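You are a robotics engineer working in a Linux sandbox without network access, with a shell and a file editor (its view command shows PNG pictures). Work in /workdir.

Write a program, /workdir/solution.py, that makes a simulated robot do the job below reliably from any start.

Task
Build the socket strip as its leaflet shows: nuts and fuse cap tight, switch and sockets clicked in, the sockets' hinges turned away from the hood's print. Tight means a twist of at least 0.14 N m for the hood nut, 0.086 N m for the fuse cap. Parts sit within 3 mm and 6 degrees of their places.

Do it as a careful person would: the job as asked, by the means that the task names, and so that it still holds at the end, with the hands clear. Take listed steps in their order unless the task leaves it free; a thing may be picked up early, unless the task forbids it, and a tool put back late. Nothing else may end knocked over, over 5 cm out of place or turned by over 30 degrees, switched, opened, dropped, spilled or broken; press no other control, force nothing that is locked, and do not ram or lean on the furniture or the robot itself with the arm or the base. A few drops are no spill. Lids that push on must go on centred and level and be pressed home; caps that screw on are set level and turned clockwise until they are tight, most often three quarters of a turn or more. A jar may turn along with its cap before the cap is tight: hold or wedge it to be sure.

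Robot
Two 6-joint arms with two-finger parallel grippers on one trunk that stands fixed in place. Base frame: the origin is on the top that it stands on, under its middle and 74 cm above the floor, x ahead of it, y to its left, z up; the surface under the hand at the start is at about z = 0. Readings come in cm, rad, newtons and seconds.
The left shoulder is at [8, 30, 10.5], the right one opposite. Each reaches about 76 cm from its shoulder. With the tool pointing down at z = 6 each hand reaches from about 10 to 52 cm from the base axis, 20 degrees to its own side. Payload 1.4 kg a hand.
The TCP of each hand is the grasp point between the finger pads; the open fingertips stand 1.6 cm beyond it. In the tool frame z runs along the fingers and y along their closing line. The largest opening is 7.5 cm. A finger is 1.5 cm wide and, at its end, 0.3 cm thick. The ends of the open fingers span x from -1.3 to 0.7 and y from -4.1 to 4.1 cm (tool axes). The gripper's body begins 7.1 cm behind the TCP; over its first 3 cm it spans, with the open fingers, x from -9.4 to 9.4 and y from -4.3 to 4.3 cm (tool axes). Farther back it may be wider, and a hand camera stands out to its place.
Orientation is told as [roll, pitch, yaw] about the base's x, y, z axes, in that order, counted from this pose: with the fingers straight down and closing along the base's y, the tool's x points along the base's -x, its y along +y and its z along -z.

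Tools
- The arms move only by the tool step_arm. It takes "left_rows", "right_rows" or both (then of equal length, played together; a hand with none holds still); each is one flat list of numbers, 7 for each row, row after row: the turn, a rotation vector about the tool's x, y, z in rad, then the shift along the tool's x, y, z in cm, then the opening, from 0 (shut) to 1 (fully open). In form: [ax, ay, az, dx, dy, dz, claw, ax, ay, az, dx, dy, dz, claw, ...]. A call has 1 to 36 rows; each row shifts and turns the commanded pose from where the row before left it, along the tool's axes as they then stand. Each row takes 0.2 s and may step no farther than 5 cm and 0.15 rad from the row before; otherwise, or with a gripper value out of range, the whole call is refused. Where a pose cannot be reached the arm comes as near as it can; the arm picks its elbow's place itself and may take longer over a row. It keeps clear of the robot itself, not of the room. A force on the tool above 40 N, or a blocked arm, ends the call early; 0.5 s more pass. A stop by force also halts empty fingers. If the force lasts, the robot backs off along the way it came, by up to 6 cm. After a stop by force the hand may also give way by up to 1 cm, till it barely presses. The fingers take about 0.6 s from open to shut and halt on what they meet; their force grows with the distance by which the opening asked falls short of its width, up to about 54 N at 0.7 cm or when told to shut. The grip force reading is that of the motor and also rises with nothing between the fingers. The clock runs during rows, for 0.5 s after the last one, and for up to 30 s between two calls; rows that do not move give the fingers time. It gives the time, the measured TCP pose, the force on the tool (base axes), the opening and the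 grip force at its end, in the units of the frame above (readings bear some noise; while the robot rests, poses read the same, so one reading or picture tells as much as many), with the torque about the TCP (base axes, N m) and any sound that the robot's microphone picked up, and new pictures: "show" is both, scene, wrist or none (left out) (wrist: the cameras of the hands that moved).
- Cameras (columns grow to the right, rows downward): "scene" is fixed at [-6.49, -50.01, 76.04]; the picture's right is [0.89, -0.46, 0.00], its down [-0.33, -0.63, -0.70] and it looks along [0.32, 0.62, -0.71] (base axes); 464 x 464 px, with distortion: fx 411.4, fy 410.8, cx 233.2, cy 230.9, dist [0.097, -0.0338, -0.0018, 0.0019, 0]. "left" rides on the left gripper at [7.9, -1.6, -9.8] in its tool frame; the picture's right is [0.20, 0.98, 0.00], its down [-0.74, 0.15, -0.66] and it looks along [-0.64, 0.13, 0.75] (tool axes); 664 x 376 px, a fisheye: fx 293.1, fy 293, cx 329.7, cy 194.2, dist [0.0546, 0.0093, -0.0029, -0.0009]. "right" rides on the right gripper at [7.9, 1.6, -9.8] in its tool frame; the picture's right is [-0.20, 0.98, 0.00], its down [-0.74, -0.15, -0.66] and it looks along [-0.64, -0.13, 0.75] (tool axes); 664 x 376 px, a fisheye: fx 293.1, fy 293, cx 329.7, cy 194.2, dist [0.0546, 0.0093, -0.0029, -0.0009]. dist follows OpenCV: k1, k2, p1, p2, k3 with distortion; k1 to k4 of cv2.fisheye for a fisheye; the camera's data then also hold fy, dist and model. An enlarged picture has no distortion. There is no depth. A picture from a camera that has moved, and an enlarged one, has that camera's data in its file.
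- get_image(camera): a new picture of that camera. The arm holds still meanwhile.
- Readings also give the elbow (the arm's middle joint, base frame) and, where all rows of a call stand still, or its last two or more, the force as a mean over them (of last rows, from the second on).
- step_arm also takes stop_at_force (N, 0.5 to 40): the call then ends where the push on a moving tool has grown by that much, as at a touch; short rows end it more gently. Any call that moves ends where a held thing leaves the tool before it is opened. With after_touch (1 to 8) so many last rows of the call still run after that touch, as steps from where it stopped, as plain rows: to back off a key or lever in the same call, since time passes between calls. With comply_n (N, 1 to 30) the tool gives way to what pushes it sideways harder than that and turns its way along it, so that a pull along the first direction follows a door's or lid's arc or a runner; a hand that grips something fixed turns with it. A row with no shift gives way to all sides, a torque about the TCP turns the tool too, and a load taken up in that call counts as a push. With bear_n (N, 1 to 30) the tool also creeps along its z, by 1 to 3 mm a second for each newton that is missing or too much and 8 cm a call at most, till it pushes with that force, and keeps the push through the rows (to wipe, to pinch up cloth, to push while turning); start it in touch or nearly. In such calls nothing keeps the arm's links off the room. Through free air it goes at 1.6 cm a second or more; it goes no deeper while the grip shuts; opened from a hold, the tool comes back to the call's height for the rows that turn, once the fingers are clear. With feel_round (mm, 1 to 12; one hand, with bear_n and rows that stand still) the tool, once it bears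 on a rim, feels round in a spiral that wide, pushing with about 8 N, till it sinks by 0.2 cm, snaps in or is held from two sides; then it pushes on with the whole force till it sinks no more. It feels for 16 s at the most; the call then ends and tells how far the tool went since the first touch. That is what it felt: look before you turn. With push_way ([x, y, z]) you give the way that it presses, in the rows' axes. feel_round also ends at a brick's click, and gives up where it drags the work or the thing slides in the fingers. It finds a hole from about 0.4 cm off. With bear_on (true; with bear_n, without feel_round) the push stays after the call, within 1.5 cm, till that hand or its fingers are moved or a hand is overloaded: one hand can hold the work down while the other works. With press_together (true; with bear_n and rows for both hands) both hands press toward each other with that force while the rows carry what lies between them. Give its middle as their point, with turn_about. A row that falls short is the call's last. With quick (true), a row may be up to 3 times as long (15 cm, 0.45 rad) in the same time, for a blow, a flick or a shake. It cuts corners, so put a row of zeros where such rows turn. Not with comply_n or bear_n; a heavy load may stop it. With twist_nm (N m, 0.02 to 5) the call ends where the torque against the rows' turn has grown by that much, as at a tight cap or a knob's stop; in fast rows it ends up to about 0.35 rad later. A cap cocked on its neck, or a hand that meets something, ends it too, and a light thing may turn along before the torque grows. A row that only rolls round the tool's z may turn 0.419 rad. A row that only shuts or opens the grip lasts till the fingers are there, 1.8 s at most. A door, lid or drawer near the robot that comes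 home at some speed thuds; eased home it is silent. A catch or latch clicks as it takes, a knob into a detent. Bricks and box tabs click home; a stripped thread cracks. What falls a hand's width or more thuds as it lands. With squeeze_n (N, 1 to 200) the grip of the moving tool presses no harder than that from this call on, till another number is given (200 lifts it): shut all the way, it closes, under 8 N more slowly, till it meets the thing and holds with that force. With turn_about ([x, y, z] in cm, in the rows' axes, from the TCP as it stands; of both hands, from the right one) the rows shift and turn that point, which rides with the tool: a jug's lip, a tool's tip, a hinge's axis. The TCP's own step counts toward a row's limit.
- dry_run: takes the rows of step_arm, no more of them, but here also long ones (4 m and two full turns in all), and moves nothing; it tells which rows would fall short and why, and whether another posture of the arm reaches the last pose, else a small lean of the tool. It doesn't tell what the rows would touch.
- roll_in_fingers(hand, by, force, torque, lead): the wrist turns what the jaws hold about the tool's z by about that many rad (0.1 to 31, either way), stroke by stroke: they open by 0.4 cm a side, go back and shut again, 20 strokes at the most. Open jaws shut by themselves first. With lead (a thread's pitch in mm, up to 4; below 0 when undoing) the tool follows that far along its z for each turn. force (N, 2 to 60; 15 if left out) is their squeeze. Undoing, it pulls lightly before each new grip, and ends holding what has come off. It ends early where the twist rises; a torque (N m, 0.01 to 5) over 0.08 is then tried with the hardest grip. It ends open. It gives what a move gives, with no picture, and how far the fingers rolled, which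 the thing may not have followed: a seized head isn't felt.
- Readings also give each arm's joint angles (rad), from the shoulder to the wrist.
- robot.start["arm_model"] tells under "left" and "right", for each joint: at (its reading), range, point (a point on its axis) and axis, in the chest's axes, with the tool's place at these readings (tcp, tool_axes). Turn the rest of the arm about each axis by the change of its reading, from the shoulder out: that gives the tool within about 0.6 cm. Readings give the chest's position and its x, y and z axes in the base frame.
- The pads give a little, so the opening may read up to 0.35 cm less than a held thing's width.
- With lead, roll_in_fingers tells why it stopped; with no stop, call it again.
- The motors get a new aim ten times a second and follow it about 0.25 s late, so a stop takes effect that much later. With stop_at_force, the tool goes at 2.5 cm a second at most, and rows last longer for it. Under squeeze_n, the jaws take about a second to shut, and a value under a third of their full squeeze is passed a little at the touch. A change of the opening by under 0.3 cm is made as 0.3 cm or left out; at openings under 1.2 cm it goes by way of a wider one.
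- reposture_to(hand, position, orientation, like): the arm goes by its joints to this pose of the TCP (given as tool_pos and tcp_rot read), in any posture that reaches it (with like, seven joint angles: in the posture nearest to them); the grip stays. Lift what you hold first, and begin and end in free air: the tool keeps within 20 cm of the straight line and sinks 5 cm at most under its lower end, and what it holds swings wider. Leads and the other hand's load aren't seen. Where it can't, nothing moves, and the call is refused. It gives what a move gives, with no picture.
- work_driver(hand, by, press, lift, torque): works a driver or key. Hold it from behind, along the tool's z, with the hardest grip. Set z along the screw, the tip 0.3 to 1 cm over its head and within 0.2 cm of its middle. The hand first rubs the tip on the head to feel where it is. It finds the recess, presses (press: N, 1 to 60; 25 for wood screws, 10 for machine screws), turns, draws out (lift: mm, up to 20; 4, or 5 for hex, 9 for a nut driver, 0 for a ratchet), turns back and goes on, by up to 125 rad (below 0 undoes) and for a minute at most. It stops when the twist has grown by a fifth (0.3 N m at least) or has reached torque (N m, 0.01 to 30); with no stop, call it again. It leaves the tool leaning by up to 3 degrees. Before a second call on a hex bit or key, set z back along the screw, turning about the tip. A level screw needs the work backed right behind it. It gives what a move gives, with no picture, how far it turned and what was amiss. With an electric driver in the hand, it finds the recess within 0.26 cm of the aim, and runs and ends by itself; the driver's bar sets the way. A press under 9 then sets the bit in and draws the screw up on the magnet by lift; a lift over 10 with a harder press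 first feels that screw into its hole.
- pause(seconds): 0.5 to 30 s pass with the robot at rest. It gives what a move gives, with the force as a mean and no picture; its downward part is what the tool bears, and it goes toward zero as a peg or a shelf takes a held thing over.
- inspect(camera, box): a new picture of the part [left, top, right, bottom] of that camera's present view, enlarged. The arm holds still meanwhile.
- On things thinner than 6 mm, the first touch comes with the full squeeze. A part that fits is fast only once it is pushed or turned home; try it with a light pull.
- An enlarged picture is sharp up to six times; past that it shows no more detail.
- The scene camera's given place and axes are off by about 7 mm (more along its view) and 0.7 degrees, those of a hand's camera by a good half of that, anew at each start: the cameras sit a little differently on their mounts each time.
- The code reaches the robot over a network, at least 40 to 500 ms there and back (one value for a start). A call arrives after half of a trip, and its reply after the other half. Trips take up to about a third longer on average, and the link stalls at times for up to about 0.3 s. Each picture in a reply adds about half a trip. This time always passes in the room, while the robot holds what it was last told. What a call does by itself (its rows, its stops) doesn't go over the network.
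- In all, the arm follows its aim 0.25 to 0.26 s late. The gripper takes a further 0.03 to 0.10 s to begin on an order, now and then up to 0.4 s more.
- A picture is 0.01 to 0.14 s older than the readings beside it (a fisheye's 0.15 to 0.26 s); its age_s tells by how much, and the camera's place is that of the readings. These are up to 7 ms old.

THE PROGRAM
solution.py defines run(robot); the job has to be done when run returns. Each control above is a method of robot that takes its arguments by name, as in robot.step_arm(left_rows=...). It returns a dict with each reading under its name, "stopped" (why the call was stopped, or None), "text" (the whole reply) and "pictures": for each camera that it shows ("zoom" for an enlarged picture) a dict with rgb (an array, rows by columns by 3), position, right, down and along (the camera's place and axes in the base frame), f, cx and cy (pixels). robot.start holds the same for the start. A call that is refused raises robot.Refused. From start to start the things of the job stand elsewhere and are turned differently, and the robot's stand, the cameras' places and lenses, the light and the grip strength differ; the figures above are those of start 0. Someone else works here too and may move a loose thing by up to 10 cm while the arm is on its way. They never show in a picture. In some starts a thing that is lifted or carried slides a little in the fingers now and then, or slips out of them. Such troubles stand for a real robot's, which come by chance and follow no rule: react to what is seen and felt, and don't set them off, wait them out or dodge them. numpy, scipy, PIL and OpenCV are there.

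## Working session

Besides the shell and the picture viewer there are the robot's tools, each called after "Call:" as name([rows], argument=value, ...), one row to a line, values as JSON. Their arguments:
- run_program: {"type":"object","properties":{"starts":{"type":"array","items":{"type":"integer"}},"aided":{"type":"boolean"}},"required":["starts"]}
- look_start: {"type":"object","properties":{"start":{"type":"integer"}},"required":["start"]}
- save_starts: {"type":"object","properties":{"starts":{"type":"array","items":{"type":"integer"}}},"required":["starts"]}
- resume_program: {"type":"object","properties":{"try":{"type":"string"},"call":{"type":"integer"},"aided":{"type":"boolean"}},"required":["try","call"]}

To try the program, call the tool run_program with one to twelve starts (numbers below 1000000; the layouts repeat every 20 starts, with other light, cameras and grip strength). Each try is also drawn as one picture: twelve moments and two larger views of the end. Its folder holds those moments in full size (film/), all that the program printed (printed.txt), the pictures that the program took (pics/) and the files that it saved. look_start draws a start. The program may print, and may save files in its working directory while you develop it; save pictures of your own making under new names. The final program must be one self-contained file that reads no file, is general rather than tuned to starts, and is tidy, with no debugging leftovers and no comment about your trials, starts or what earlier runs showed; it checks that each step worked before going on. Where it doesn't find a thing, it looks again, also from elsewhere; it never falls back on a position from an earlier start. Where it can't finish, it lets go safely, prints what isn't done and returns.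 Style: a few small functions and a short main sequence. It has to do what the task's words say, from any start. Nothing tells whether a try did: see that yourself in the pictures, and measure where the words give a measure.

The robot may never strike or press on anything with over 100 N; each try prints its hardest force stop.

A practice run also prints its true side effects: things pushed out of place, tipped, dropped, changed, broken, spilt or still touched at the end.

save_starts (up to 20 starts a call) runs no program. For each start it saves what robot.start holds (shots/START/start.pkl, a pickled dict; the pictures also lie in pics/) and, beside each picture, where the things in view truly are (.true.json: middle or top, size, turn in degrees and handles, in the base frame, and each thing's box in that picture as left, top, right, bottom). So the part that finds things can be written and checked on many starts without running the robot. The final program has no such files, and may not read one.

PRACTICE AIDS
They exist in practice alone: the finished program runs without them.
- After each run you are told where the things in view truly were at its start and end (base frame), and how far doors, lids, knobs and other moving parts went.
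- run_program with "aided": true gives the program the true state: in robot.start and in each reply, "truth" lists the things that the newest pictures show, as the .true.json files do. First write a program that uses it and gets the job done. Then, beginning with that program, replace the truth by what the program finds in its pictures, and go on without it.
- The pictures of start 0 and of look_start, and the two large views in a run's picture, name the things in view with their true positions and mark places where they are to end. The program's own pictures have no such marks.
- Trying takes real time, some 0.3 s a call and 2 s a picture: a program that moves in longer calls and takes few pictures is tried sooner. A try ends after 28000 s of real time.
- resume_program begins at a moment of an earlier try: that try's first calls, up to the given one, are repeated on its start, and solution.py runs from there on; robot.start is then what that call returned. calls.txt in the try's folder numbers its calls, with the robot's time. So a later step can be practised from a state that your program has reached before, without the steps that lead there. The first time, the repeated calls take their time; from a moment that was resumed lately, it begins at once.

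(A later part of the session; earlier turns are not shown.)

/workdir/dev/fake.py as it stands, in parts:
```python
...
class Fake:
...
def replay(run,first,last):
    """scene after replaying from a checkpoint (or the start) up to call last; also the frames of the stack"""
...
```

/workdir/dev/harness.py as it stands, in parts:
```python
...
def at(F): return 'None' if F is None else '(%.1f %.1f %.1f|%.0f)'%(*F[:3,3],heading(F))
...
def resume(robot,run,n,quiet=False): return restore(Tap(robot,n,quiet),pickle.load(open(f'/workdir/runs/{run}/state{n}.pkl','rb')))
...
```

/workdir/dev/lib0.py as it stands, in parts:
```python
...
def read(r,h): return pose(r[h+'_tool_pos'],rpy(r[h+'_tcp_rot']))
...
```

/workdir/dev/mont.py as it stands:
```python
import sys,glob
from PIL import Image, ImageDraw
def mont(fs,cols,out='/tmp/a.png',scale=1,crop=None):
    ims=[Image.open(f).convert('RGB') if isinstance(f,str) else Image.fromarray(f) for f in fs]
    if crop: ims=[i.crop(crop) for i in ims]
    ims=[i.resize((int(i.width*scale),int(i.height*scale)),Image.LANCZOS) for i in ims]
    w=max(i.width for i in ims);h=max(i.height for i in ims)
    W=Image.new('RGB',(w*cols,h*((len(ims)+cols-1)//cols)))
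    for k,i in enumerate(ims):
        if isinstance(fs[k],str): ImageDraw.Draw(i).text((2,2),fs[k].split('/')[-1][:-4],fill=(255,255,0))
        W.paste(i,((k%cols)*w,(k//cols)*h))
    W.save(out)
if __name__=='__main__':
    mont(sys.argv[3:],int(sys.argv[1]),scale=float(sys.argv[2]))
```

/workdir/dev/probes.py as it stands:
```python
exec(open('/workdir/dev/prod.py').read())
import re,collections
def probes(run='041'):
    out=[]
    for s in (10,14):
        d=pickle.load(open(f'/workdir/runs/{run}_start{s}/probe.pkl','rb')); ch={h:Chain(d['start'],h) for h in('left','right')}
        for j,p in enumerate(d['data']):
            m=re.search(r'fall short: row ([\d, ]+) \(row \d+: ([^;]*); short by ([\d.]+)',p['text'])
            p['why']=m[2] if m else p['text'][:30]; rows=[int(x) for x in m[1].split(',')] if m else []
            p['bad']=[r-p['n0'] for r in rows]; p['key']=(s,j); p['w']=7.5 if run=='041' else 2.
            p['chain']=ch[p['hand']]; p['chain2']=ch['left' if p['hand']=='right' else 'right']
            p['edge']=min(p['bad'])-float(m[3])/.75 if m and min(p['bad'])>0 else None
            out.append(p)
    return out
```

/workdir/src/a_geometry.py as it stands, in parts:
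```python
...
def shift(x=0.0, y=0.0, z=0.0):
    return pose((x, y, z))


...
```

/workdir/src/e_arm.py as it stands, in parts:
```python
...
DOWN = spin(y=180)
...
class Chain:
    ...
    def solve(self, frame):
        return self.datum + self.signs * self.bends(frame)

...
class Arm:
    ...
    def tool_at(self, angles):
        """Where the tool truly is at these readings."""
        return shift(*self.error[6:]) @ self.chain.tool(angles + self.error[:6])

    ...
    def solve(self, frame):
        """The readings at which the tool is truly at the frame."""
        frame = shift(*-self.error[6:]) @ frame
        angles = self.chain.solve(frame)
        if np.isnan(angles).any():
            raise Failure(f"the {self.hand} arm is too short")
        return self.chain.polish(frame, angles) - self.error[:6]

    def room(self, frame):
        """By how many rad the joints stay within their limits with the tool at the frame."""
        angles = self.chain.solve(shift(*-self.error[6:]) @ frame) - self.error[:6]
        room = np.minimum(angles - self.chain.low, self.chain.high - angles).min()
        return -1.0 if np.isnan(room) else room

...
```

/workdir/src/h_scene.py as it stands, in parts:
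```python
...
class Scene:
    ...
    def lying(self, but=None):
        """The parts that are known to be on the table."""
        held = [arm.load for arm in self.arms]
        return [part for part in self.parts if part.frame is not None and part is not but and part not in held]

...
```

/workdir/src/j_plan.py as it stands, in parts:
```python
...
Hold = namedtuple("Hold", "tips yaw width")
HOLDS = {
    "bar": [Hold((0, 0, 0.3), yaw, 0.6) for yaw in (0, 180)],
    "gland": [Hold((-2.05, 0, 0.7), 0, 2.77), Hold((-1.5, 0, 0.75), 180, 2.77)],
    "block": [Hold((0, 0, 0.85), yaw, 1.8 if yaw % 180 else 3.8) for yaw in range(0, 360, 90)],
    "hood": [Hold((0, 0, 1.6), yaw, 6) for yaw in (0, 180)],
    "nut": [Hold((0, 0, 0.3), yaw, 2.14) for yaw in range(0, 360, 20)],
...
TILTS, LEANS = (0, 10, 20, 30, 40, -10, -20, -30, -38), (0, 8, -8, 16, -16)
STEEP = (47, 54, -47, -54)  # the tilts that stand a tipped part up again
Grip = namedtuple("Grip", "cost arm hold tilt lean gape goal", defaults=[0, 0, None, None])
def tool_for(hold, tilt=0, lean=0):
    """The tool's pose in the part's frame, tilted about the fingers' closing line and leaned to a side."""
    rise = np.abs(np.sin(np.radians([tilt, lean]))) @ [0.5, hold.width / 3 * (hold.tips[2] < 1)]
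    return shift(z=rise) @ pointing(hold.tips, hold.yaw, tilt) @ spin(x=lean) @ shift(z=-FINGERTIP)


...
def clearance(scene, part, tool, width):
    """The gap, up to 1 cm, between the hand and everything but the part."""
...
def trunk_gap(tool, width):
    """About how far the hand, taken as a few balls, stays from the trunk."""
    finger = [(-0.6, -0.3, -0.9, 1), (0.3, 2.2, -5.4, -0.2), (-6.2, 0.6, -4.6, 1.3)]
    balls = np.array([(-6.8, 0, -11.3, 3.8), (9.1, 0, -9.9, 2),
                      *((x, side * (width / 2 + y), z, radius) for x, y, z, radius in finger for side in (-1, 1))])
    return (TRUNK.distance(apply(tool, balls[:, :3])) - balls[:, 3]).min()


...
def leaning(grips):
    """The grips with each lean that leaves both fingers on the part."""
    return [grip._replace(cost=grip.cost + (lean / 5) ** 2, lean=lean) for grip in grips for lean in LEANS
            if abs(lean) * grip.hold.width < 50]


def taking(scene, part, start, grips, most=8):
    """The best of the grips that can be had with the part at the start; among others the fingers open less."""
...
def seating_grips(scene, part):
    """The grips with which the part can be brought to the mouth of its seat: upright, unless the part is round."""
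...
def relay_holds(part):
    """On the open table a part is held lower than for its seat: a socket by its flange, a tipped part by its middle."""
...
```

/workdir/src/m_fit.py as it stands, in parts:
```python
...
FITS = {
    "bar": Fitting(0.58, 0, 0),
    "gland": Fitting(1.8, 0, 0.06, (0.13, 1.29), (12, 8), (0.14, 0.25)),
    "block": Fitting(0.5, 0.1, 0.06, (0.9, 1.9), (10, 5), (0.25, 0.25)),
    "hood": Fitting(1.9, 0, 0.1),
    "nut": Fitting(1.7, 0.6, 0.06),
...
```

```bash
cd /workdir && cat src/h_scene.py; cat src/c_shapes.py
```

```text
# ---------------------------------------------------------------- what is known of the workplace


class Scene:
    """The arms and the parts. Parts that are seated become one shape with the strip."""

    def __init__(self, robot):
        self.robot = robot
        self.arms = [Arm(robot, hand) for hand in ("left", "right")]
        self.arms[0].partner, self.arms[1].partner = self.arms[::-1]
        self.strip, self.holder = Part("base", base_shape(), 360), Part("holder", holder_shape(), 90)
        self.kit = kit()
        self.fuse = next(part for part in self.kit if part.kind == "fuse")
        self.parts = [self.strip, self.holder, *self.kit]
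        self.calibration = Calibration(self.arms, self.parts)
        self.seated, self.spots = [], []
        self.set_workplace(None)

    def set_workplace(self, frame):
        """Note where the leaflet stands, and with it all else that is fixed."""
        self.workplace, self.fixtures = frame, []
        for shapes, place in ((mount_shapes(), shift()), (workplace_shapes(), frame)):
            for shape in shapes if place is not None else []:
                self.fixtures.append(Part("fixture", shape, 360))
                self.fixtures[-1].frame = place

    def make_room(self, part):
        """The leaflet's foot cannot be where a part has been seen to stand."""
        x, y, _ = apply(inv(self.workplace) @ part.frame, part.shape.points).T
        self.set_workplace(self.workplace @ shift(np.clip(x[abs(y) < 21].max(initial=-1) + 0.1, 0, 1)))

    def lying(self, but=None):
        """The parts that are known to be on the table."""
        held = [arm.load for arm in self.arms]
        return [part for part in self.parts if part.frame is not None and part is not but and part not in held]

    def obstacles(self, but):
        return self.lying(but) + self.fixtures

    def seat(self, part):
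        self.seated.append(part)
        part.frame = None
        solids = [moved(each.seat, solid) for each in self.seated for solid in each.shape.solids]
        self.strip.shape = Shape(solids + base_shape().solids)
        if part.kind == "hood":
            self.strip.name = "strip"

    def around(self, picture, body):
        """The bodies that may hide a body in the picture, or show behind it."""
        arm = picture.arm
        bodies = [part.body for part in self.lying()]
        if arm.load:
            bodies.append(Body(arm.load.shape, picture.tool @ arm.grip))
        low, high = picture.bounds(body)
        near = [picture.fingers]
        for other in bodies:
            first, last = picture.bounds(other)
            if other.shape is not body.shape and (first < high).all() and (last > low).all():
                near.append(other)
        return near

    def match(self, picture, body, spread):
        """Fit a body whose pose has this covariance: roughly first if it may be far off."""
        others, prior, size = self.around(picture, body), body.frame, np.ptp(body.shape.points, axis=0).max()
        reach = min(2.5 * np.sqrt(np.diag(spread)[:3].max()), size / 2 + 0.3, 4)
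        if reach > 0.6:
            body = body._replace(frame=slide(picture, body, others, reach))
        swing = size * np.sqrt(spread[5, 5]) * picture.f / norm(prior[:3, 3] - picture.eye)
        fit = refine(picture, body, others, prior, spread, (40, 28, 20, 12, 6, 3)[0 if size < 10 and swing > 25 else 2:])
        if size > 10:
            way = scan(picture, body._replace(frame=fit.frame), others, 0, 6)
            if abs(way[0, 3]) > 0.1:
                fit = best([fit, refine(picture, body._replace(frame=fit.frame @ way), others, prior @ way, spread)])
        return fit

    def measure(self, picture, part, least=GOOD):
        """Fit a part where it is thought to be; a good fit corrects its place and the arm's error."""
        spread, level = self.calibration.expect(picture, part)[1], np.diag([1, 1, 1, 0.15, 0.15, 1])
        # A lean must fit clearly better than none, as edges that run side by side are easily mixed up.
        fit = max((self.match(picture, part.body, each) for each in (spread, level @ spread @ level)), key=lambda fit:
                  fit.quality - 0.012 * norm(twist(inv(part.frame) @ fit.frame)[3:5] / np.sqrt(np.diag(spread)[3:5])))
        seen = inv(picture.tool) @ fit.frame
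        if fit.quality > least:
            if not part.is_near(fit.frame, 0.9, 8):
                self.calibration.forget(part, 3, 10)
            self.calibration.learn(picture, part, fit)
        return fit._replace(frame=picture.tool @ seen)

    def spot(self, pictures, part, middle, reach, closely=False):
        """The best fit of a part that stands within reach of the middle; closely, in a new picture of each likely place."""
        found, others = [(0, Fit(None, 0, 0, None))], self.obstacles(but=part)
        for score, frames in likely_places(pictures, part, middle[:2], reach, others)[:3 if closely else 8]:
            if score + SURE < max(merit for merit, _ in found) - 0.2:
                break
            if part is self.strip and self.seated:
                frames = [frame for frame in frames if abs(heading(inv(part.frame) @ frame)) <= 90]
            picture = max(pictures, key=lambda picture: clarity(picture, part, frames[0]))
            if closely:
                picture = picture.arm.picture(apply(frames[0], part.centre), part.radius + 2.5)
            doubt = np.degrees(self.calibration.doubt(picture.arm))
            spread = leeway([0.5, 0.5, 0.12 + 0.3 * doubt], [1 + doubt, 1 + doubt, 3 if part.is_long else 10])
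            if part.fallen:
                frames, spread = part.fallen_frames(frames[0]), leeway([0.8, 0.8, 0.5], 7)
            fit = best(self.match(picture, Body(part.shape, frame), spread) for frame in frames)
            if fit.count > 12 and not any(within(other, other.frame, apply(fit.frame, part.centre), 0) for other in others):
                found.append((score + fit.quality, fit))
        return max(found, key=lambda pair: pair[0])[1]

    def place(self, part, frame, pictures):
        """Take a part to stand at about the frame, and measure it in the pictures that show it."""
        self.calibration.forget(part, 3, 10)
        if part.fallen:
            return part.lie(frame, pictures[-1].eye)
        part.frame = flat(frame)
        for picture in sorted(pictures, key=lambda picture: -clarity(picture, part, part.frame))[:8]:
            if (visibility(picture, apply(part.frame, part.shape.points)[None]) > 0.1).mean() > 0.75:
                self.measure(picture, part)
                for each in pictures:
                    each.update()
        if part is self.holder:
            self.fuse.frame = part.frame @ shift(z=0.4)
# ---------------------------------------------------------------- the shapes of the kit (cm)
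# The strip's x runs from the gland's end to the sockets' end; the hood's print is on its -y side.

MAT, GREY, FLOOR = (122, 134, 124), (110, 114, 117), (90, 94, 97)
BLACK, WHITE, STEEL, DARK = (46, 46, 46), (208, 206, 197), (290, 290, 285), (52, 51, 48)
BROWN, GREEN, BLUE, NAVY = (112, 68, 42), (54, 126, 54), (50, 74, 155), (46, 58, 147)
BRASS, ORANGE, RED, YELLOW = (190, 145, 50), (225, 110, 52), (198, 46, 38), (218, 175, 38)
WOOD, GLASS, NICKEL, SHADE = (155, 118, 76), (260, 245, 215), (190, 186, 180), (10, 10, 10)

STUDS, TUBE, SWITCH_X, SOCKET_XS = (-13.0, 14.0), -9.4, -6.2, (-1.4, 4.2, 9.8)
LANES = {"brown": (-2, BROWN), "green": (0, GREEN), "blue": (2, BLUE)}


def base_shape():
    solids = [box((-16.1, 16.05), both(3.25), (0.05, 0.3), FLOOR), box((15.85, 16.15), both(3.35), (0, 0.9), GREY),
              disc(0.7, (0.3, 5.03), BLACK, (TUBE, 0)), disc(0.36, (5.02, 5.032), SHADE, (TUBE, 0), 20)]
    for side in (-1, 1):
        solids += [box(xs, np.multiply(side, ys), zs, GREY) for xs, ys, zs in [
            (both(16.15), (3.05, 3.35), (0, 0.9)), ((-16.15, -15.85), (1.4, 3.35), (0, 0.9)),
            ((-15.38, -14.62), (1.35, 1.55), (0.3, 2.1)), ((-15.38, -15.19), (1, 1.55), (0.3, 2.1)),
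            ((-14.81, -14.62), (1, 1.55), (0.3, 2.1)), ((-7.32, -5.08), (1.95, 2.12), (0.3, 0.8))]]
        solids.append(box((SWITCH_X + 0.95 * side, SWITCH_X + 1.12 * side), both(2.12), (0.3, 0.8), GREY))
    for x in STUDS:
        solids += [disc(0.6, (0.3, 3.78), GREY, (x, 0), 20),
                   lathe([(0.25, 3.78), (0.25, 5.65), (0.12, 5.8)], STEEL, (x, 0), 14)]
    for y, colour in LANES.values():
        solids.append(box((-1, 9.4), (y - 0.3, y + 0.3), (0.29, 0.303), colour))
        for end, wall, mouth in ((-3.81, -3.64, -2.4), (12.21, 12.04, 10.8)):
            solids.append(box((end, wall), (y - 0.52, y + 0.52), (0.3, 0.88), GREY))
            solids += [box((end, mouth), (y + 0.35 * side, y + 0.52 * side), (0.3, 0.88), GREY) for side in (-1, 1)]
    return Shape(solids)


def hood_shape():
    plate = (3.6, 3.8)
    holes = [disc(0.315, plate, NICKEL, (x, 0), 16) for x in STUDS]
    holes += [disc(1.84, plate, NICKEL, (x, 0), 40) for x in SOCKET_XS]
    holes += [disc(0.75, plate, NICKEL, (TUBE, 0), 24), box((-15.8, -15.5), both(0.99), (0, 2.2), NICKEL),
              box((SWITCH_X - 1.04, SWITCH_X + 1.04), both(1.435), plate, NICKEL)]
    return Shape([box(both(15.5), both(2.7), (0.1, 3.602), (60, 62, 58)),
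                  box(both(15.8), both(3), (0, 3.8), WHITE), *map(hole, holes)])


def bar_shape(colour):
    clips = [box((x - 0.38, x + 0.38), both(0.18), (1.1, 1.38), BRASS) for x in (-5.6, 0, 5.6)]
    return Shape([box(both(7.8), both(0.295), (0, 1.1), colour), box(both(7.4), both(0.05), (1.1, 1.25), BRASS), *clips])


def block_shape():
    screws = [lathe([(0.257, 1.47), (0.18, 1.49)], WHITE, (x, y), 12) for x in both(0.4) for y in (-1.21, 0, 1.21)]
    return Shape([box(both(0.893), both(1.895), (0, 1.47), ORANGE), *screws])


def gland_shape():
    turned = [disc(0.89, (0.13, 0.85), BLACK), moved(spin(z=30), disc(1.385, (0.85, 1.75), BLACK, sides=6)),
              lathe([(1.134, 1.75), (1.02, 2.37), (0.63, 2.75)], BLACK)]
    return Shape([box(both(0.13), both(1.29), (0, 2.4), BLACK),
                  *(moved(shift(z=1.2) @ spin(y=-90), solid) for solid in turned)])


def nut_shape():
    head = lathe([(0.98, 0.23), (1.085, 0.34), (1.085, 1.14), (1.025, 1.2)], BLACK)
    return Shape([head, disc(0.5, (0, 0.23), BLACK, sides=12), disc(0.275, (1.19, 1.202), SHADE, sides=16)])


def cap_shape():
    return Shape([disc(0.97, (0, 1.6), YELLOW)])


def fuse_shape(side=NICKEL, top=DARK):
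    """Its metal ends mirror what is round them."""
    pieces = [(0.305, (0.62, 2.58), GLASS), (0.318, (0, 0.62), NICKEL), (0.318, (2.58, 3.19), side), (0.318, (3.19, 3.2), top)]
    return Shape([disc(*piece, sides=16) for piece in pieces])


def holder_shape():
    return Shape([box(both(1.78), both(1.78), (0, 1.38), WOOD)])


def switch_shape():
    rocker = [Solid(np.array([(x, y, z) for x in both(0.895) for y, z in ((0, 2), (end, 2), (0, 2.42), (end, top))]), RED)
              for end, top in ((-1.2, 2.43), (1.2, 2.66))]
    return Shape([box(both(0.975), both(1.39), (0, 1.78), BLACK), box(both(1.25), both(1.65), (1.78, 2), BLACK), *rocker])


def socket_shape():
    """The lid's hinge is on the +y side."""
    corners = [disc(0.49, (2.33, 2.65), NAVY, (x, y), 12).points for x in both(2.01) for y in both(2.01)]
    return Shape([Solid(np.vstack(corners), NAVY), disc(1.79, (1, 2.33), BLACK),
                  lathe([(2.175, 2.65), (2.175, 3.6), (1.85, 3.73)], NAVY, sides=36),
                  box(both(0.79), (2.03, 2.63), (3.27, 3.63), NAVY), box(both(0.81), (-2.68, -1.9), (3.28, 3.43), NAVY),
                  *(box((0.89 * side, 1.11 * side), (2, 2.62), (2.65, 3.57), NAVY) for side in (-1, 1)),
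                  *(hole(disc(0.2, (2.33, 2.65), NAVY, (x, y), 10)) for x in both(1.9) for y in both(1.9))])


def board(x, ys, z):
    """A leaflet that leans back by 30 degrees from its lower edge."""
    return Solid(np.array([(x + dx, y, z + dz) for y in ys for dx, dz in ((0, 0), (17.3, 0), (17.3, 30))]), WHITE)


def workplace_shapes():
    """The leaflet on its foot, the middle of whose front is the origin, and what stands to the left and right."""
    solids = [box((0, 20), both(21.6), (0, 2.8), WOOD), board(-0.5, both(21), 2.8),
              board(-11.3, (36.8, 80), 0), box((-38.5, -24.5), (36, 49.5), (0, 4), YELLOW),
              box((-35, -7), (-60, -35), (0, 2.5), GREY), box((0, 20), (-80, -44), (0, 9), WOOD)]
    return [Shape([solid]) for solid in solids]


def mount_shapes():
    """The robot's pole and the plates under its arms."""
    return [Shape([disc(4.9, (0, 8), DARK, sides=12), disc(2.5, (8, 50), DARK, sides=8)]),
            *(Shape([box((2.4, 9.4), (y - 10, y + 10), (0, 0.4), DARK)]) for y in both(30))]


# The space round the pole and the arms' feet that the robot keeps its hands out of.
TRUNK = Shape([disc(2.1, (0, 60), DARK, sides=12), disc(6, (0, 7), DARK, sides=16),
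               *(disc(7, (0, 14.8), DARK, (6, y), 16) for y in both(30)),
               *(box((2.1, 10.3), (y - 11.3, y + 11.3), (0, 7.2), DARK) for y in both(30))])

FINGERTIP = 1.6
FINGER = [(FINGERTIP, 0.5, -0.45, 0, 0.33), (-0.825, 0.44, -2.68, 0.055, 0.76), (-5, 0.65, -6.65, 0.39, 2.24)]


@functools.lru_cache(None)
def finger_shape(width):
    """Both fingers in the tool's frame; FINGER lists cuts as z, front x, back x, inner y and outer y."""
    return Shape([Solid(np.array([(x, side * (width / 2 + y), z) for z, front, back, inner, outer in cuts
                                  for x, y in ((front, inner), (front, outer), (back, inner), (back, inner + 0.25))]), DARK)
                  for side in (-1, 1) for cuts in (FINGER[:2], FINGER[1:])])


@functools.lru_cache(None)
def hand_shape(width):
    """The fingers with the gripper's body and camera."""
    fingers = finger_shape(width).solids
    roots = [solid.points[solid.points[:, 2] < -4] for solid in fingers]
    neck = Solid(np.vstack([*roots, box((-9.4, 1), both(4.3), [-7.1], DARK).points]), DARK)
    return Shape([*fingers, neck, box((-9.4, 10.5), both(4.3), (-12, -7.1), DARK)])
```

```bash
cd /workdir && export OMP_NUM_THREADS=1 && cat > /tmp/t302.py <<'E'
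import os
exec(open('/workdir/dev/prod.py').read()); exec(open('/workdir/dev/harness.py').read()); exec(open('/workdir/dev/fake.py').read())
os.makedirs('/tmp/rp/x',exist_ok=True); os.chdir('/tmp/rp/x')
run_='047_start302'
scene=resume(Fake(run_,621,621),run_,621,True)
part=[p for p in scene.kit if p not in scene.seated][0]
print(part.name,at(part.frame), [ (p.name,at(p.frame)) for p in scene.lying()])
S=seating_grips(scene,part)
print([(g.arm.hand,g.hold.yaw,round(g.cost,1)) for g in S])
print('direct',taking(scene,part,part.frame,S))
for holds in (relay_holds(part),[h._replace(tips=(0,0,2.67)) for h in HOLDS['socket']],[Hold((0,0,1.6),y,5) for y in (0,180)]):
    grips=[Grip((tilt/15)**2,arm,hold,tilt) for arm in scene.arms for hold in holds for tilt in TILTS+STEEP]
    T=taking(scene,part,part.frame,leaning(grips),24)
    print(holds[0],[(g.arm.hand,g.hold.yaw,g.tilt,g.lean,round(g.cost,1),g.gape) for g in T[:8]])
for arm in scene.arms:
  for hold in relay_holds(part):
    for tilt in TILTS:
        tool=part.frame@tool_for(hold,tilt)
        print(arm.hand,hold.yaw,tilt,'room %.2f %.2f'%(arm.room(tool),arm.room(shift(z=1.8)@tool)),'clear %.2f'%clearance(scene,part,tool,5.7),'trunk %.1f'%trunk_gap(tool,5.7))
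E
python3 /tmp/t302.py; grep -n "socket" runs/047_start302/res.txt | head; cat runs/047_start302/printed.txt | tail -30 | cut -c1-200
```

```text
socket (11.7 3.2 0.0|-53) [('strip', '(34.2 15.1 0.0|-86)'), ('holder', '(50.8 35.2 0.0|92)'), ('socket', '(11.7 3.2 0.0|-53)')]
[]
direct []
Hold(tips=(0, 0, 1.6), yaw=90, width=5) [('left', 90, -20, 0, np.float64(2.1), 6.4), ('right', 90, -20, 0, np.float64(3.2), 6.4), ('left', 90, -30, 0, np.float64(4.3), 6.4), ('left', 270, 20, 0, np.float64(4.4), 6.4), ('right', 90, -10, -8, np.float64(4.6), 6.4), ('left', 90, -20, 8, np.float64(4.6), 6.4), ('left', 90, -10, -8, np.float64(4.7), 6.4), ('left', 270, 30, 0, np.float64(4.8), 6.4)]
Hold(tips=(0, 0, 2.67), yaw=90, width=4.35) [('left', 90, -20, 0, np.float64(2.1), 5.75), ('left', 270, 20, 0, np.float64(2.1), 5.75), ('left', 270, 10, 0, np.float64(2.3), 5.75), ('left', 270, 10, 8, np.float64(3.9), 5.75), ('right', 90, -20, 0, np.float64(4.0), 5.75), ('left', 90, -30, 0, np.float64(4.3), 5.75), ('left', 270, 30, 0, np.float64(4.3), 5.75), ('right', 90, -10, -8, np.float64(4.6), 5.75)]
Hold(tips=(0, 0, 1.6), yaw=0, width=5) [('left', 0, -10, 0, np.float64(1.2), 6.4), ('left', 0, 0, 0, np.float64(1.4), 6.4), ('left', 0, 10, 0, np.float64(1.9), 6.4), ('left', 0, 0, 8, np.float64(2.9), 6.4), ('left', 0, 10, 8, np.float64(3.3), 6.4), ('left', 0, -10, 8, np.float64(3.6), 6.4), ('right', 180, 20, 0, np.float64(4.3), 6.4), ('left', 0, 20, 0, np.float64(4.4), 6.4)]
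left 90 0 room 0.33 0.33 clear -1.52 trunk 0.9
left 90 10 room 0.21 0.21 clear -1.44 trunk 0.5
left 90 20 room 0.08 0.08 clear -2.05 trunk 0.5
left 90 30 room -0.06 -0.06 clear -2.54 trunk -1.7
left 90 40 room -0.21 -0.21 clear -3.97 trunk -2.5
left 90 -10 room 0.44 0.44 clear 0.10 trunk 2.2
left 90 -20 room 0.55 0.51 clear 1.00 trunk 3.8
left 90 -30 room 0.61 0.54 clear 1.00 trunk 6.1
left 90 -38 room 0.61 0.54 clear 1.00 trunk 6.1
left 270 0 room 0.48 0.41 clear -0.46 trunk -0.5
left 270 10 room 0.54 0.46 clear 1.00 trunk 0.6
left 270 20 room 0.57 0.50 clear 1.00 trunk 1.4
left 270 30 room 0.59 0.52 clear 1.00 trunk 2.0
left 270 40 room 0.52 0.51 clear 1.00 trunk 3.4
left 270 -10 room 0.41 0.34 clear -2.08 trunk -1.6
left 270 -20 room 0.31 0.25 clear -2.13 trunk -2.8
left 270 -30 room 0.21 0.15 clear -3.53 trunk -4.2
left 270 -38 room 0.11 0.05 clear -3.96 trunk -4.3
right 90 0 room 0.52 0.46 clear -1.52 trunk 0.9
right 90 10 room 0.68 0.61 clear -1.44 trunk 0.5
right 90 20 room 0.84 0.77 clear -2.05 trunk 0.5
right 90 30 room 0.91 0.92 clear -2.54 trunk -1.7
right 90 40 room 0.78 0.83 clear -3.97 trunk -2.5
right 90 -10 room 0.35 0.29 clear 0.10 trunk 2.2
right 90 -20 room 0.17 0.10 clear 1.00 trunk 3.8
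right 90 -30 room -0.03 -0.09 clear 1.00 trunk 6.1
right 90 -38 room -0.20 -0.26 clear 1.00 trunk 6.1
right 270 0 room -0.17 -0.17 clear -0.46 trunk -0.5
right 270 10 room -0.25 -0.25 clear 1.00 trunk 0.6
right 270 20 room -0.34 -0.34 clear 1.00 trunk 1.4
right 270 30 room -0.43 -0.43 clear 1.00 trunk 2.0
right 270 40 room -0.53 -0.53 clear 1.00 trunk 3.4
right 270 -10 room -0.10 -0.10 clear -2.08 trunk -1.6
right 270 -20 room -0.03 -0.03 clear -2.13 trunk -2.8
right 270 -30 room 0.02 0.02 clear -3.53 trunk -4.2
right 270 -38 room 0.05 0.05 clear -3.96 trunk -4.3
8:[52 95s] place socket (15.1 -6.4 0.0|-46)
9:[52 95s] place socket (34.8 -11.9 0.0|21)
10:[52 95s] place socket (11.9 3.3 0.0|-53)
170:[549 1489s] ==== CHECKPOINT socket
171:[553 1494s] pick socket (14.8 -6.7 0.0|-42) left cost 3.0 yaw 90 tilt 0 lean 0 to (34.2 16.6 3.1|-86)
184:[578 1562s] ==== CHECKPOINT socket
185:[582 1575s] pick socket (34.4 -11.8 0.0|21) right cost 0.6 yaw 90 tilt 0 lean 0 to (19.0 -4.8 0.0|-60)
187:[597 1609s] pick socket (19.3 -4.9 0.0|-59) left cost 2.6 yaw 90 tilt 0 lean 0 to (34.5 11.0 3.1|-86)
201:[621 1675s] ==== CHECKPOINT socket
202:[621 1675s] FAILURE no hand can take the socket
fuse: the fuse is not to be seen in the fingers
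socket: no hand can take the socket
socket: no hand can take the socket
socket: no hand can take the socket
socket: no hand can take the socket
socket: no hand can take the socket
Stopped: the socket could not be fitted. Not fitted: socket
```

```bash
cd /workdir && export OMP_NUM_THREADS=1 && cat > /tmp/t302.py <<'E'
import os
exec(open('/workdir/dev/prod.py').read()); exec(open('/workdir/dev/harness.py').read()); exec(open('/workdir/dev/fake.py').read())
os.makedirs('/tmp/rp/x',exist_ok=True); os.chdir('/tmp/rp/x')
run_='047_start302'
scene=resume(Fake(run_,621,621),run_,621,True)
part=[p for p in scene.kit if p not in scene.seated][0]
print(at(part.seat),[at(p.seat) for p in scene.seated if p.kind=='socket'])
mouth = shift(z=FITS[part.kind].entry) @ scene.strip.frame @ part.seat
for arm in scene.arms:
  for hold in HOLDS['socket']:
        tool=mouth@tool_for(hold)
        print(arm.hand,hold.yaw,at(tool),'room %.2f %.2f'%(arm.room(tool),arm.room(shift(z=2.5)@tool)),'clear %.2f'%clearance(scene,part,tool,4.65),'trunk %.1f'%trunk_gap(tool,5.7), arm.error.round(3),(arm.chain.solve(shift(z=2.5)@tool)-arm.error[:6]).round(2),arm.chain.high)
E
python3 /tmp/t302.py
```

```text
(9.8 0.0 1.8|0) ['(-1.4 0.0 1.8|0)', '(4.2 0.0 1.8|0)']
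left 90 (34.8 5.3 7.8|-176) room 0.09 -0.02 clear 0.87 trunk 13.4 [-0.005  0.004 -0.011 -0.1    0.01   0.032 -2.716  0.088  0.006] [0.64 0.56 1.2  1.49 1.56 0.67] [3.019 2.059 3.054 1.536 3.107 2.059]
left 270 (34.8 5.3 7.8|4) room -0.30 -0.30 clear 0.87 trunk 13.9 [-0.005  0.004 -0.011 -0.1    0.01   0.032 -2.716  0.088  0.006] [ 0.8   0.29  1.58  1.37  1.56 -2.31] [3.019 2.059 3.054 1.536 3.107 2.059]
right 90 (34.8 5.3 7.8|-176) room -0.05 -1.00 clear 0.87 trunk 13.4 [ 0.     0.011 -0.004  0.019  0.004 -0.059  0.183  0.08   0.085] [0.82  nan  nan  nan 1.57 0.81] [3.019 2.059 3.054 1.536 3.107 2.059]
right 270 (34.8 5.3 7.8|4) room -0.12 -0.12 clear 0.87 trunk 13.9 [ 0.     0.011 -0.004  0.019  0.004 -0.059  0.183  0.08   0.085] [ 0.96  0.62  1.09  1.41  1.57 -2.19] [3.019 2.059 3.054 1.536 3.107 2.059]
```

```bash
cd /workdir && export OMP_NUM_THREADS=1 && grep -v "  fit \|  spot " runs/047_start309/trace.txt | awk -F'[][]' '$2>=162 && $2<=182' | cut -c1-520; echo; grep -v "  fit \|  spot " runs/047_start308/trace.txt | awk -F'[][]' '$2>=135 && $2<=150' | cut -c1-520
```

```text
[162] RES   seating (-3 +4 +5|+0.0 -1.2 +0.1) base [-0.  -0.1]
[162] RES ==== CHECKPOINT block
[163] step_arm {'left_rows': 10} t 365.7 [34.47, 47.7, 6.97] F [0.9, 1.7, -1.9] w 3.42 
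[164] step_arm {'left_rows': 7} t 367.9 [34.34, 47.61, 8.46] F [0.5, -0.5, -2.3] w 3.42 
[165] step_arm {'left_rows': 1} t 369.0 [34.36, 47.62, 8.52] F [1.1, 0.8, -1.2] w 5.22 
[166] dry_run {'left_rows': 19} t None None F None w None every row is in reach
[167] step_arm {'left_rows': 20} t 373.2 [11.72, 37.77, 7.2] F [-0.8, 1.7, 2.2] w 5.22 left hand out of reach, approached as far as the arm can: row 16 (row 16: the arm would meet the robot's body; short by 0.9 cm and 0.0 rad)
[167] RES    ! left hand out of reach, approached as far as the arm can: row 16 (row 16: the arm would meet the robot's body; short by 0.9 cm and 0.0 rad)
[168] reposture_to {'hand': 'right'} t 374.2 [26.97, -34.91, 20.76] F [-0.1, 0.0, 0.6] w 7.5 
[169] reposture_to {'hand': 'left'} t 375.1 [11.62, 37.75, 7.17] F [-0.3, -0.2, -1.2] w 5.22 
[169] RES FAILURE the arm was stopped on its way
[170] step_arm {'left_rows': 5} t 376.9 [11.52, 37.62, 8.31] F [-1.5, -0.6, -2.4] w 5.22 
[171] step_arm {'left_rows': 6} t 377.8 [11.52, 37.57, 8.52] F [-0.7, 0.8, -1.3] w 5.22 left hand out of reach, approached as far as the arm can: row 1 (row 1: the arm would meet the robot's body; short by 0.7 cm and 0.017 rad)
[171] RES    ! left hand out of reach, approached as far as the arm can: row 1 (row 1: the arm would meet the robot's body; short by 0.7 cm and 0.017 rad)
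[172] reposture_to {'hand': 'right'} t 378.8 [26.97, -34.91, 20.75] F [0.7, 0.1, 1.1] w 7.5 
[173] REFUSED reposture_to it found no way there; nothing moved
[173] RES REFUSED reposture_to it found no way there; nothing moved
[173] RES FAILURE the arm was stopped on its way
[173] RES SEARCH base
[174] dry_run {'left_rows': 9} t None None F None w None left hand would fall short: row 1 (row 1: the arm would meet the robot's body; short by 0.8 cm and 0.0 rad; another posture of the arm reaches the last pose)
[175] dry_run {'left_rows': 9} t None None F None w None left hand would fall short: row 1 (row 1: the arm would meet the robot's body; short by 0.8 cm and 0.0 rad; another posture of the arm reaches the last pose)
[176] dry_run {'left_rows': 24} t None None F None w None left hand would fall short: row 1, 6, 7, 8, 9, 10, 11, 12, 13, 14, 15, 16, 17, 18, 19, 20, 21, 22 (row 1: the arm would meet the robot's body; short by 0.8 cm and 0.0 rad; another posture of the arm reaches the last pose)
[177] dry_run {'left_rows': 9} t None None F None w None left hand would fall short: row 1 (row 1: the arm would meet the robot's body; short by 0.8 cm and 0.0 rad; another posture of the arm reaches the last pose)
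[178] dry_run {'left_rows': 9} t None None F None w None left hand would fall short: row 1 (row 1: the arm would meet the robot's body; short by 0.8 cm and 0.0 rad; another posture of the arm reaches the last pose)
[179] dry_run {'left_rows': 9} t None None F None w None left hand would fall short: row 1 (row 1: the arm would meet the robot's body; short by 0.8 cm and 0.0 rad; another posture of the arm reaches the last pose)
[180] dry_run {'left_rows': 9} t None None F None w None left hand would fall short: row 1 (row 1: the arm would meet the robot's body; short by 0.8 cm and 0.0 rad; another posture of the arm reaches the last pose)
[181] dry_run {'left_rows': 21} t None None F None w None left hand would fall short: row 1 (row 1: the arm would meet the robot's body; short by 0.8 cm and 0.0 rad; another posture of the arm reaches the last pose)
[182] dry_run {'left_rows': 9} t None None F None w None left hand would fall short: row 1 (row 1: the arm would meet the robot's body; short by 0.8 cm and 0.0 rad; another posture of the arm reaches the last pose)

[135] step_arm {'left_rows': 4} t 283.8 [34.53, 27.53, 4.98] F [0.4, -1.0, -0.3] w 3.53 
[135] RES ==== CHECKPOINT gland
[136] dry_run {'left_rows': 14} t None None F None w None left hand would fall short: row 11, 12, 13, 14 (row 11: the arm would meet the robot's body; short by 1.5 cm and 0.0 rad; no clear posture reaches the last pose from here; it does with the tool turned by [-0.087, 0.244, -0.052] rad about the base axes)
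[137] step_arm {'left_rows': 10} t 289.8 [34.55, 27.54, 7.68] F [-0.3, -0.5, -1.2] w 3.53 
[138] step_arm {'left_rows': 6} t 291.6 [34.4, 27.57, 8.69] F [0.1, 0.0, -2.4] w 3.53 
[139] step_arm {'left_rows': 1} t 292.6 [34.42, 27.6, 8.74] F [-1.1, 0.0, -1.7] w 4.13 
[140] dry_run {'left_rows': 12} t None None F None w None every row is in reach
[141] step_arm {'left_rows': 12} t 295.7 [15.4, 26.25, 5.3] F [0.2, -1.2, 1.5] w 4.13 
[142] RES pick gland (14.9 27.3 0.0|108) left cost 17.7 yaw 180 tilt 0 lean 8 to (23.0 28.1 0.0|-120)
[143] step_arm {'left_rows': 2} t 297.6 [15.38, 26.16, 2.56] F [-0.3, 1.0, 1.6] w 4.13 left hand out of reach, approached as far as the arm can: row 2 (row 2: the arm would meet the robot's body; short by 0.3 cm and 0.0 rad)
[143] RES    ! left hand out of reach, approached as far as the arm can: row 2 (row 2: the arm would meet the robot's body; short by 0.3 cm and 0.0 rad)
[144] reposture_to {'hand': 'right'} t 298.4 [26.9, -34.88, 20.81] F [1.5, -0.2, 0.1] w 7.49 
[145] reposture_to {'hand': 'left'} t 299.1 [15.37, 26.21, 2.55] F [-2.7, 0.6, -0.9] w 4.13 
[146] step_arm {'left_rows': 9} t 301.5 [15.33, 26.27, 2.22] F [0.3, -1.1, -0.4] w 4.13 
[147] step_arm {'left_rows': 9} t 303.9 [15.52, 26.16, 2.29] F [0.3, -1.2, -1.6] w 4.13 
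[148] step_arm {'left_rows': 1} t 304.7 [15.63, 26.18, 2.44] F [-1.5, 1.7, -1.4] w 4.13 
[149] step_arm {'left_rows': 1, 'squeeze_n': 45} t 306.1 [15.58, 26.21, 2.39] F [-0.5, 0.3, -0.8] w 2.59 
[150] step_arm {'left_rows': 10} t 308.7 [15.8, 26.03, 9.94] F [0.5, 0.2, -0.7] w 2.59 
```

```bash
cd /workdir && cat dev/plan_all.py; cat dev/selffit.py | head -60
```

```text
exec(open('/workdir/dev/prod.py').read()); exec(open('/workdir/dev/harness.py').read())
def world(s):
    class R: start=pickle.load(open(f'/workdir/shots/{s%20}/start.pkl','rb')); Refused=KeyError
    scene=Scene(R); aided(scene,truth(s)); return scene
can_reach=lambda arm,tool,gape: bool(way_to(arm,tool))
def plan(s,verbose=False):
    scene=world(s); out=[]; t0=time.process_time()
    if s>=20:
        g=np.random.default_rng(s)
        for p in scene.parts:
            if p.frame is not None and p is not scene.fuse: p.frame=shift(*g.normal(0,.8 if p is scene.strip else .35,2))@p.frame@spin(z=g.normal(0,2))
        scene.fuse.frame=scene.holder.frame@shift(z=.4) if scene.holder.frame is not None else None
        for a in scene.arms: a.error[:6]=g.normal(0,1,6)*[.01,.02,.025,.06,.03,.04]; a.error[6:]=-a.chain.motion(a.read)[1][:3]@a.error[:6]
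    for part in scene.kit:
        if part.frame is None: out.append(part.kind+'?'); scene.seat(part); continue
        txt=part.kind[:3]+':'
        for k in range(3):
            try: g,direct=choose_grip(scene,part)
            except Failure as e: txt+='NONE(%s)'%e; break
            if direct: txt+=g.arm.hand[0].upper()+'%.0f'%g.cost+('t%d'%g.tilt if g.tilt else ''); break
            txt+='%s%d,%d/%.0f>'%(g.arm.hand[0],g.tilt,g.lean,g.cost); part.frame=g.goal
        out.append(txt); scene.seat(part)
    return f'{s} '+' '.join(out)+' cpu%.0f'%(time.process_time()-t0)
if __name__=='__main__':
    from multiprocessing import Pool
    for l in Pool(2).imap(plan,[int(a) for a in sys.argv[1:]] or range(20)): print(l,flush=True)
exec(open('/workdir/dev/probes.py').read())
from scipy.optimize import least_squares
B=[]
for p in probes('041')+probes('042'):
    if p['edge'] and p['edge']>0 and 'body' in p['why']:
        B.append((p['chain'].tool(np.array([np.interp(p['edge'],range(len(p['angles'])),a) for a in p['angles'].T])),p['kind'],p['w'],p['hand']))
F=np.array([b[0] for b in B]); W=np.array([b[2] for b in B]); side=np.array([1 if b[3]=='left' else -1 for b in B])
def boxd(X,lo,hi):
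    d=np.maximum(np.array(lo)-X,X-np.array(hi)); return norm(np.maximum(d,0),axis=-1)+np.minimum(d.max(-1),0)
def cyl(X,c,r,h):
    d=np.stack([norm(X[...,:2]-c,axis=-1)-r,X[...,2]-h],-1); return norm(np.maximum(d,0),axis=-1)+np.minimum(d.max(-1),0)
def body(X,b):
    X=X.copy(); X[...,1]=abs(X[...,1])
    return np.stack([cyl(X,(0,0),b[0],60),cyl(X,(0,0),b[1],b[2]),cyl(X,(b[3],30),b[4],b[5]),boxd(X,(b[6],30-b[8],-5),(b[7],30+b[8],b[9]))],-1)
def pts(v,nf):
    S=v[10:].reshape(-1,4); Y=np.repeat(S[None,:,:3],len(W),0); Y[:,nf:,1]*=side[:,None]; Y[:,:nf,1]+=W[:,None]/2
    return np.concatenate([Y,Y[:,:nf]*[1,-1,1]],1),np.r_[S[:,3],S[:nf,3]]
def dist(v,nf):
    X,R=pts(v,nf); X=np.einsum('nij,nkj->nki',F[:,:3,:3],X)+F[:,None,:3,3]
    return body(X,v[:10])-R[None,:,None]
def fit(b0,S,nf):
    v0=np.r_[b0,np.ravel(S)]; wt=np.full(len(v0),.1); wt[13]=5
    r=least_squares(lambda v:np.r_[dist(v,nf).min((1,2)),wt*(v-v0)],v0,loss='soft_l1',f_scale=.3); d=dist(r.x,nf); e=d.min((1,2))
    print(r.x[:10].round(1),r.x[10:].reshape(-1,4).round(1).tolist(),'rms',e.std().round(2),np.percentile(e,[1,5,50,95,99]).round(2))
    print('   ',collections.Counter(tuple(map(int,np.unravel_index(x.argmin(),x.shape))) for x in d).most_common(14)); return r.x,e
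if __name__=='__main__':
    b0=[2.5,4.9,6,6,5,14,2.4,9.4,10,6]
    fit(b0,[(0,.3,1.5,1),(0,2,-5,1),(-4.4,0,-9,5),(8.5,-1.6,-9.8,2.5)],2)
    fit(b0,[(0,.3,1.5,1),(0,2,-5,1),(-6,1,-5,1),(-4.4,0,-9,5),(8.5,-1.6,-9.8,2.5)],3)
    fit(b0,[(0,.3,1.5,1),(0,2,-5,1),(-6,1,-5,1),(-3,.5,-1,1),(-4.4,0,-9,5),(8.5,-1.6,-9.8,2.5),(4,-1,-9.8,2.5),(-9,3,-8,2),(-9,-3,-8,2),(-4.4,0,-15,4)],4)
```

```bash
cd /workdir && export OMP_NUM_THREADS=1 && cat > /tmp/t309.py <<'E'
import os
exec(open('/workdir/dev/prod.py').read()); exec(open('/workdir/dev/harness.py').read()); exec(open('/workdir/dev/fake.py').read())
def show(run_,first,calls):
  for c in calls:
    scene,st=replay(run_,first,c-1)
    arm=st['play']['self'] if 'play' in st else st['allows']['self']
    route=st['play']['route'] if 'play' in st else st['allows']['route']
    print(run_,c,'grip',(lambda g:g and (g.hold.yaw,g.tilt,g.lean,round(g.cost,1)))((st.get('choose_grip') or st.get('fetch') or {}).get('grip')),'err',arm.error.round(2))
    for q in route[-9:]:
        T=arm.chain.tool(q); print('   ',T[:3,3].round(1),np.degrees(Rotation.from_matrix((T@DOWN)[:3,:3]).as_euler('xyz')).round(0),q.round(2),'gap read %.1f true %.1f'%(trunk_gap(T,arm.width),trunk_gap(arm.tool_at(q),arm.width)))
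show('047_start309',162,[166,167,170,171,174])
show('047_start308',135,[140,143])
E
python3 /tmp/t309.py
```

```text
047_start309 166 grip (0, -10, 8, np.float64(16.0)) err [-0.01  0.   -0.    0.01 -0.02  0.    0.31  0.14 -0.15]
    [22.2 41.8 11.2] [ 2.  7. 42.] [-0.63  0.    1.9   1.35  1.59  0.11] gap read 5.3 true 5.4
    [16.6 39.6 10.9] [-1.  9. 21.] [-0.63 -0.18  2.1   1.39  1.59 -0.26] gap read 5.2 true 5.3
    [11.7 37.7  9.6] [-7. 10. -1.] [-0.63 -0.37  2.29  1.43  1.58 -0.63] gap read 0.5 true 0.7
    [11.7 37.7  8.2] [-7. 10. -1.] [-0.63 -0.36  2.34  1.37  1.58 -0.63] gap read 0.5 true 0.7
    [11.7 37.7  6.8] [-7. 10. -1.] [-0.63 -0.35  2.39  1.31  1.58 -0.63] gap read 0.5 true 0.7
    [11.7 37.6  5.3] [-7. 10. -1.] [-0.63 -0.33  2.44  1.24  1.58 -0.63] gap read 0.2 true 0.0
    [11.7 37.6  3.8] [-7. 10. -1.] [-0.63 -0.3   2.49  1.17  1.58 -0.63] gap read 0.2 true 0.0
    [11.7 37.6  2.3] [-7. 10. -1.] [-0.63 -0.27  2.53  1.1   1.58 -0.63] gap read 0.2 true 0.0
    [11.6 37.3  2.4] [-8. 10. -0.] [-0.64 -0.27  2.53  1.11  1.56 -0.63] gap read -0.0 true -0.2
047_start309 167 grip (0, -10, 8, np.float64(16.0)) err [-0.01  0.   -0.    0.01 -0.02  0.    0.31  0.14 -0.15]
    [16.6 39.6 10.9] [-1.  9. 21.] [-0.63 -0.18  2.1   1.39  1.59 -0.26] gap read 5.2 true 5.3
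    [11.7 37.7  9.6] [-7. 10. -1.] [-0.63 -0.37  2.29  1.43  1.58 -0.63] gap read 0.5 true 0.7
    [11.7 37.7  9.1] [-7. 10. -1.] [-0.63 -0.36  2.31  1.41  1.58 -0.63] gap read 0.5 true 0.7
    [11.7 37.7  7.6] [-7. 10. -1.] [-0.63 -0.35  2.36  1.34  1.58 -0.63] gap read 0.5 true 0.7
    [11.7 37.7  6.1] [-7. 10. -1.] [-0.63 -0.34  2.41  1.28  1.58 -0.63] gap read 0.5 true 0.5
    [11.5 37.5  4.3] [-7. 11. -1.] [-0.63 -0.3   2.47  1.2   1.58 -0.63] gap read 0.2 true 0.0
    [11.5 37.5  4.3] [-7. 11. -1.] [-0.63 -0.3   2.47  1.2   1.58 -0.63] gap read 0.2 true 0.0
    [11.5 37.5  4.3] [-7. 11. -1.] [-0.63 -0.3   2.47  1.2   1.58 -0.63] gap read 0.2 true 0.0
    [11.5 37.5  4.3] [-7. 11. -1.] [-0.63 -0.3   2.47  1.2   1.58 -0.63] gap read 0.2 true 0.0
block: the arm was stopped on its way
047_start309 170 grip None err [-0.01  0.   -0.    0.01 -0.02  0.    0.31  0.14 -0.15]
    [11.7 37.8  7.7] [-6. 11. -0.] [-0.63 -0.34  2.36  1.34  1.6  -0.62] gap read 0.6 true 0.7
    [11.6 37.7  7.7] [-6.  9. -0.] [-0.64 -0.37  2.36  1.35  1.58 -0.64] gap read 0.4 true 0.6
    [11.7 37.8  8.4] [-6. 11. -0.] [-0.63 -0.35  2.33  1.37  1.6  -0.62] gap read 0.6 true 0.7
    [11.6 37.7  8.4] [-6.  9. -0.] [-0.64 -0.38  2.34  1.38  1.58 -0.64] gap read 0.4 true 0.6
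    [11.6 37.8  8.6] [-6. 10. -0.] [-0.63 -0.36  2.33  1.38  1.59 -0.63] gap read 0.5 true 0.7
block: the arm was stopped on its way
047_start309 171 grip None err [-0.01  0.   -0.    0.01 -0.02  0.    0.31  0.14 -0.15]
    [11.5 37.6  9.6] [-7. 11. -1.] [-0.63 -0.36  2.29  1.43  1.59 -0.63] gap read 0.4 true 0.5
    [11.5 37.6  9.6] [-7. 11. -1.] [-0.63 -0.36  2.29  1.43  1.59 -0.63] gap read 0.4 true 0.5
    [11.5 37.6  9.6] [-7. 11. -1.] [-0.63 -0.36  2.29  1.43  1.59 -0.63] gap read 0.4 true 0.5
    [11.5 37.6  9.6] [-7. 11. -1.] [-0.63 -0.36  2.29  1.43  1.59 -0.63] gap read 0.4 true 0.5
    [11.5 37.6  9.6] [-7. 11. -1.] [-0.63 -0.36  2.29  1.43  1.59 -0.63] gap read 0.4 true 0.5
    [11.5 37.6  9.6] [-7. 11. -1.] [-0.63 -0.36  2.29  1.43  1.59 -0.63] gap read 0.4 true 0.5
block: the arm was stopped on its way
block: the arm was stopped on its way
047_start309 174 grip None err [-0.01  0.   -0.    0.01 -0.02  0.    0.31  0.14 -0.15]
    [11.5 37.6  9.6] [-7. 11. -1.] [-0.63 -0.36  2.29  1.43  1.59 -0.62] gap read 0.4 true 0.5
    [18.8 38.3 12.6] [-3.  8. -7.] [-0.41 -0.19  2.02  1.45  1.59 -0.53] gap read 6.5 true 6.6
    [26.4 36.2 15. ] [ -1.   4. -14.] [-0.19 -0.01  1.75  1.47  1.59 -0.43] gap read 8.7 true 8.7
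    [33.3 31.1 16.7] [  1.  -0. -21.] [ 0.03  0.16  1.48  1.49  1.59 -0.33] gap read 10.2 true 10.4
    [33.3 31.1 16.7] [  1.  -0. -21.] [ 0.03  0.16  1.48  1.49  1.59 -0.33] gap read 10.2 true 10.4
    [33.  31.  16.8] [ -0.  -0. -20.] [ 0.02  0.16  1.48  1.5   1.57 -0.33] gap read 10.0 true 10.2
047_start308 140 grip (180, 0, 8, np.float64(17.7)) err [-0.01  0.    0.    0.01 -0.01 -0.07  0.17 -0.45  0.03]
    [34.4 27.6  9.2] [ -1.   1. -86.] [ 0.24  0.11  1.84  1.2   1.58 -1.27] gap read 17.6 true 17.8
    [24.7 25.9 10.2] [ -4.  -0. -77.] [ 0.37 -0.18  2.08  1.29  1.53 -0.98] gap read 8.7 true 8.9
    [15.5 26.2  9.4] [ -7.   0. -69.] [ 0.5  -0.46  2.31  1.38  1.48 -0.7 ] gap read 1.0 true 1.1
    [15.5 26.2  8. ] [ -7.   0. -69.] [ 0.5  -0.46  2.36  1.32  1.48 -0.7 ] gap read 1.0 true 1.0
    [15.5 26.2  6.5] [ -7.   0. -69.] [ 0.5  -0.45  2.41  1.26  1.48 -0.7 ] gap read 0.0 true 0.7
    [15.5 26.2  5. ] [ -7.   0. -69.] [ 0.5  -0.44  2.47  1.19  1.48 -0.7 ] gap read 0.0 true 0.7
    [15.5 26.2  3.5] [ -7.   0. -69.] [ 0.5  -0.42  2.52  1.12  1.48 -0.7 ] gap read 0.0 true 0.7
    [15.5 26.2  2. ] [ -7.   0. -69.] [ 0.5  -0.39  2.57  1.05  1.48 -0.7 ] gap read 0.0 true 0.7
    [15.4 26.5  2. ] [ -8.  -0. -72.] [ 0.5  -0.39  2.57  1.06  1.47 -0.77] gap read 0.7 true 0.9
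047_start308 143 grip (180, 0, 8, np.float64(17.7)) err [-0.01 -0.    0.    0.01 -0.01 -0.07  0.19 -0.45  0.02]
    [15.4 26.2  3.8] [ -7.   0. -69.] [ 0.51 -0.42  2.51  1.14  1.48 -0.7 ] gap read 0.0 true 0.7
    [15.2 26.3  2. ] [ -8.   1. -69.] [ 0.51 -0.39  2.57  1.06  1.47 -0.7 ] gap read -0.0 true 0.6
```

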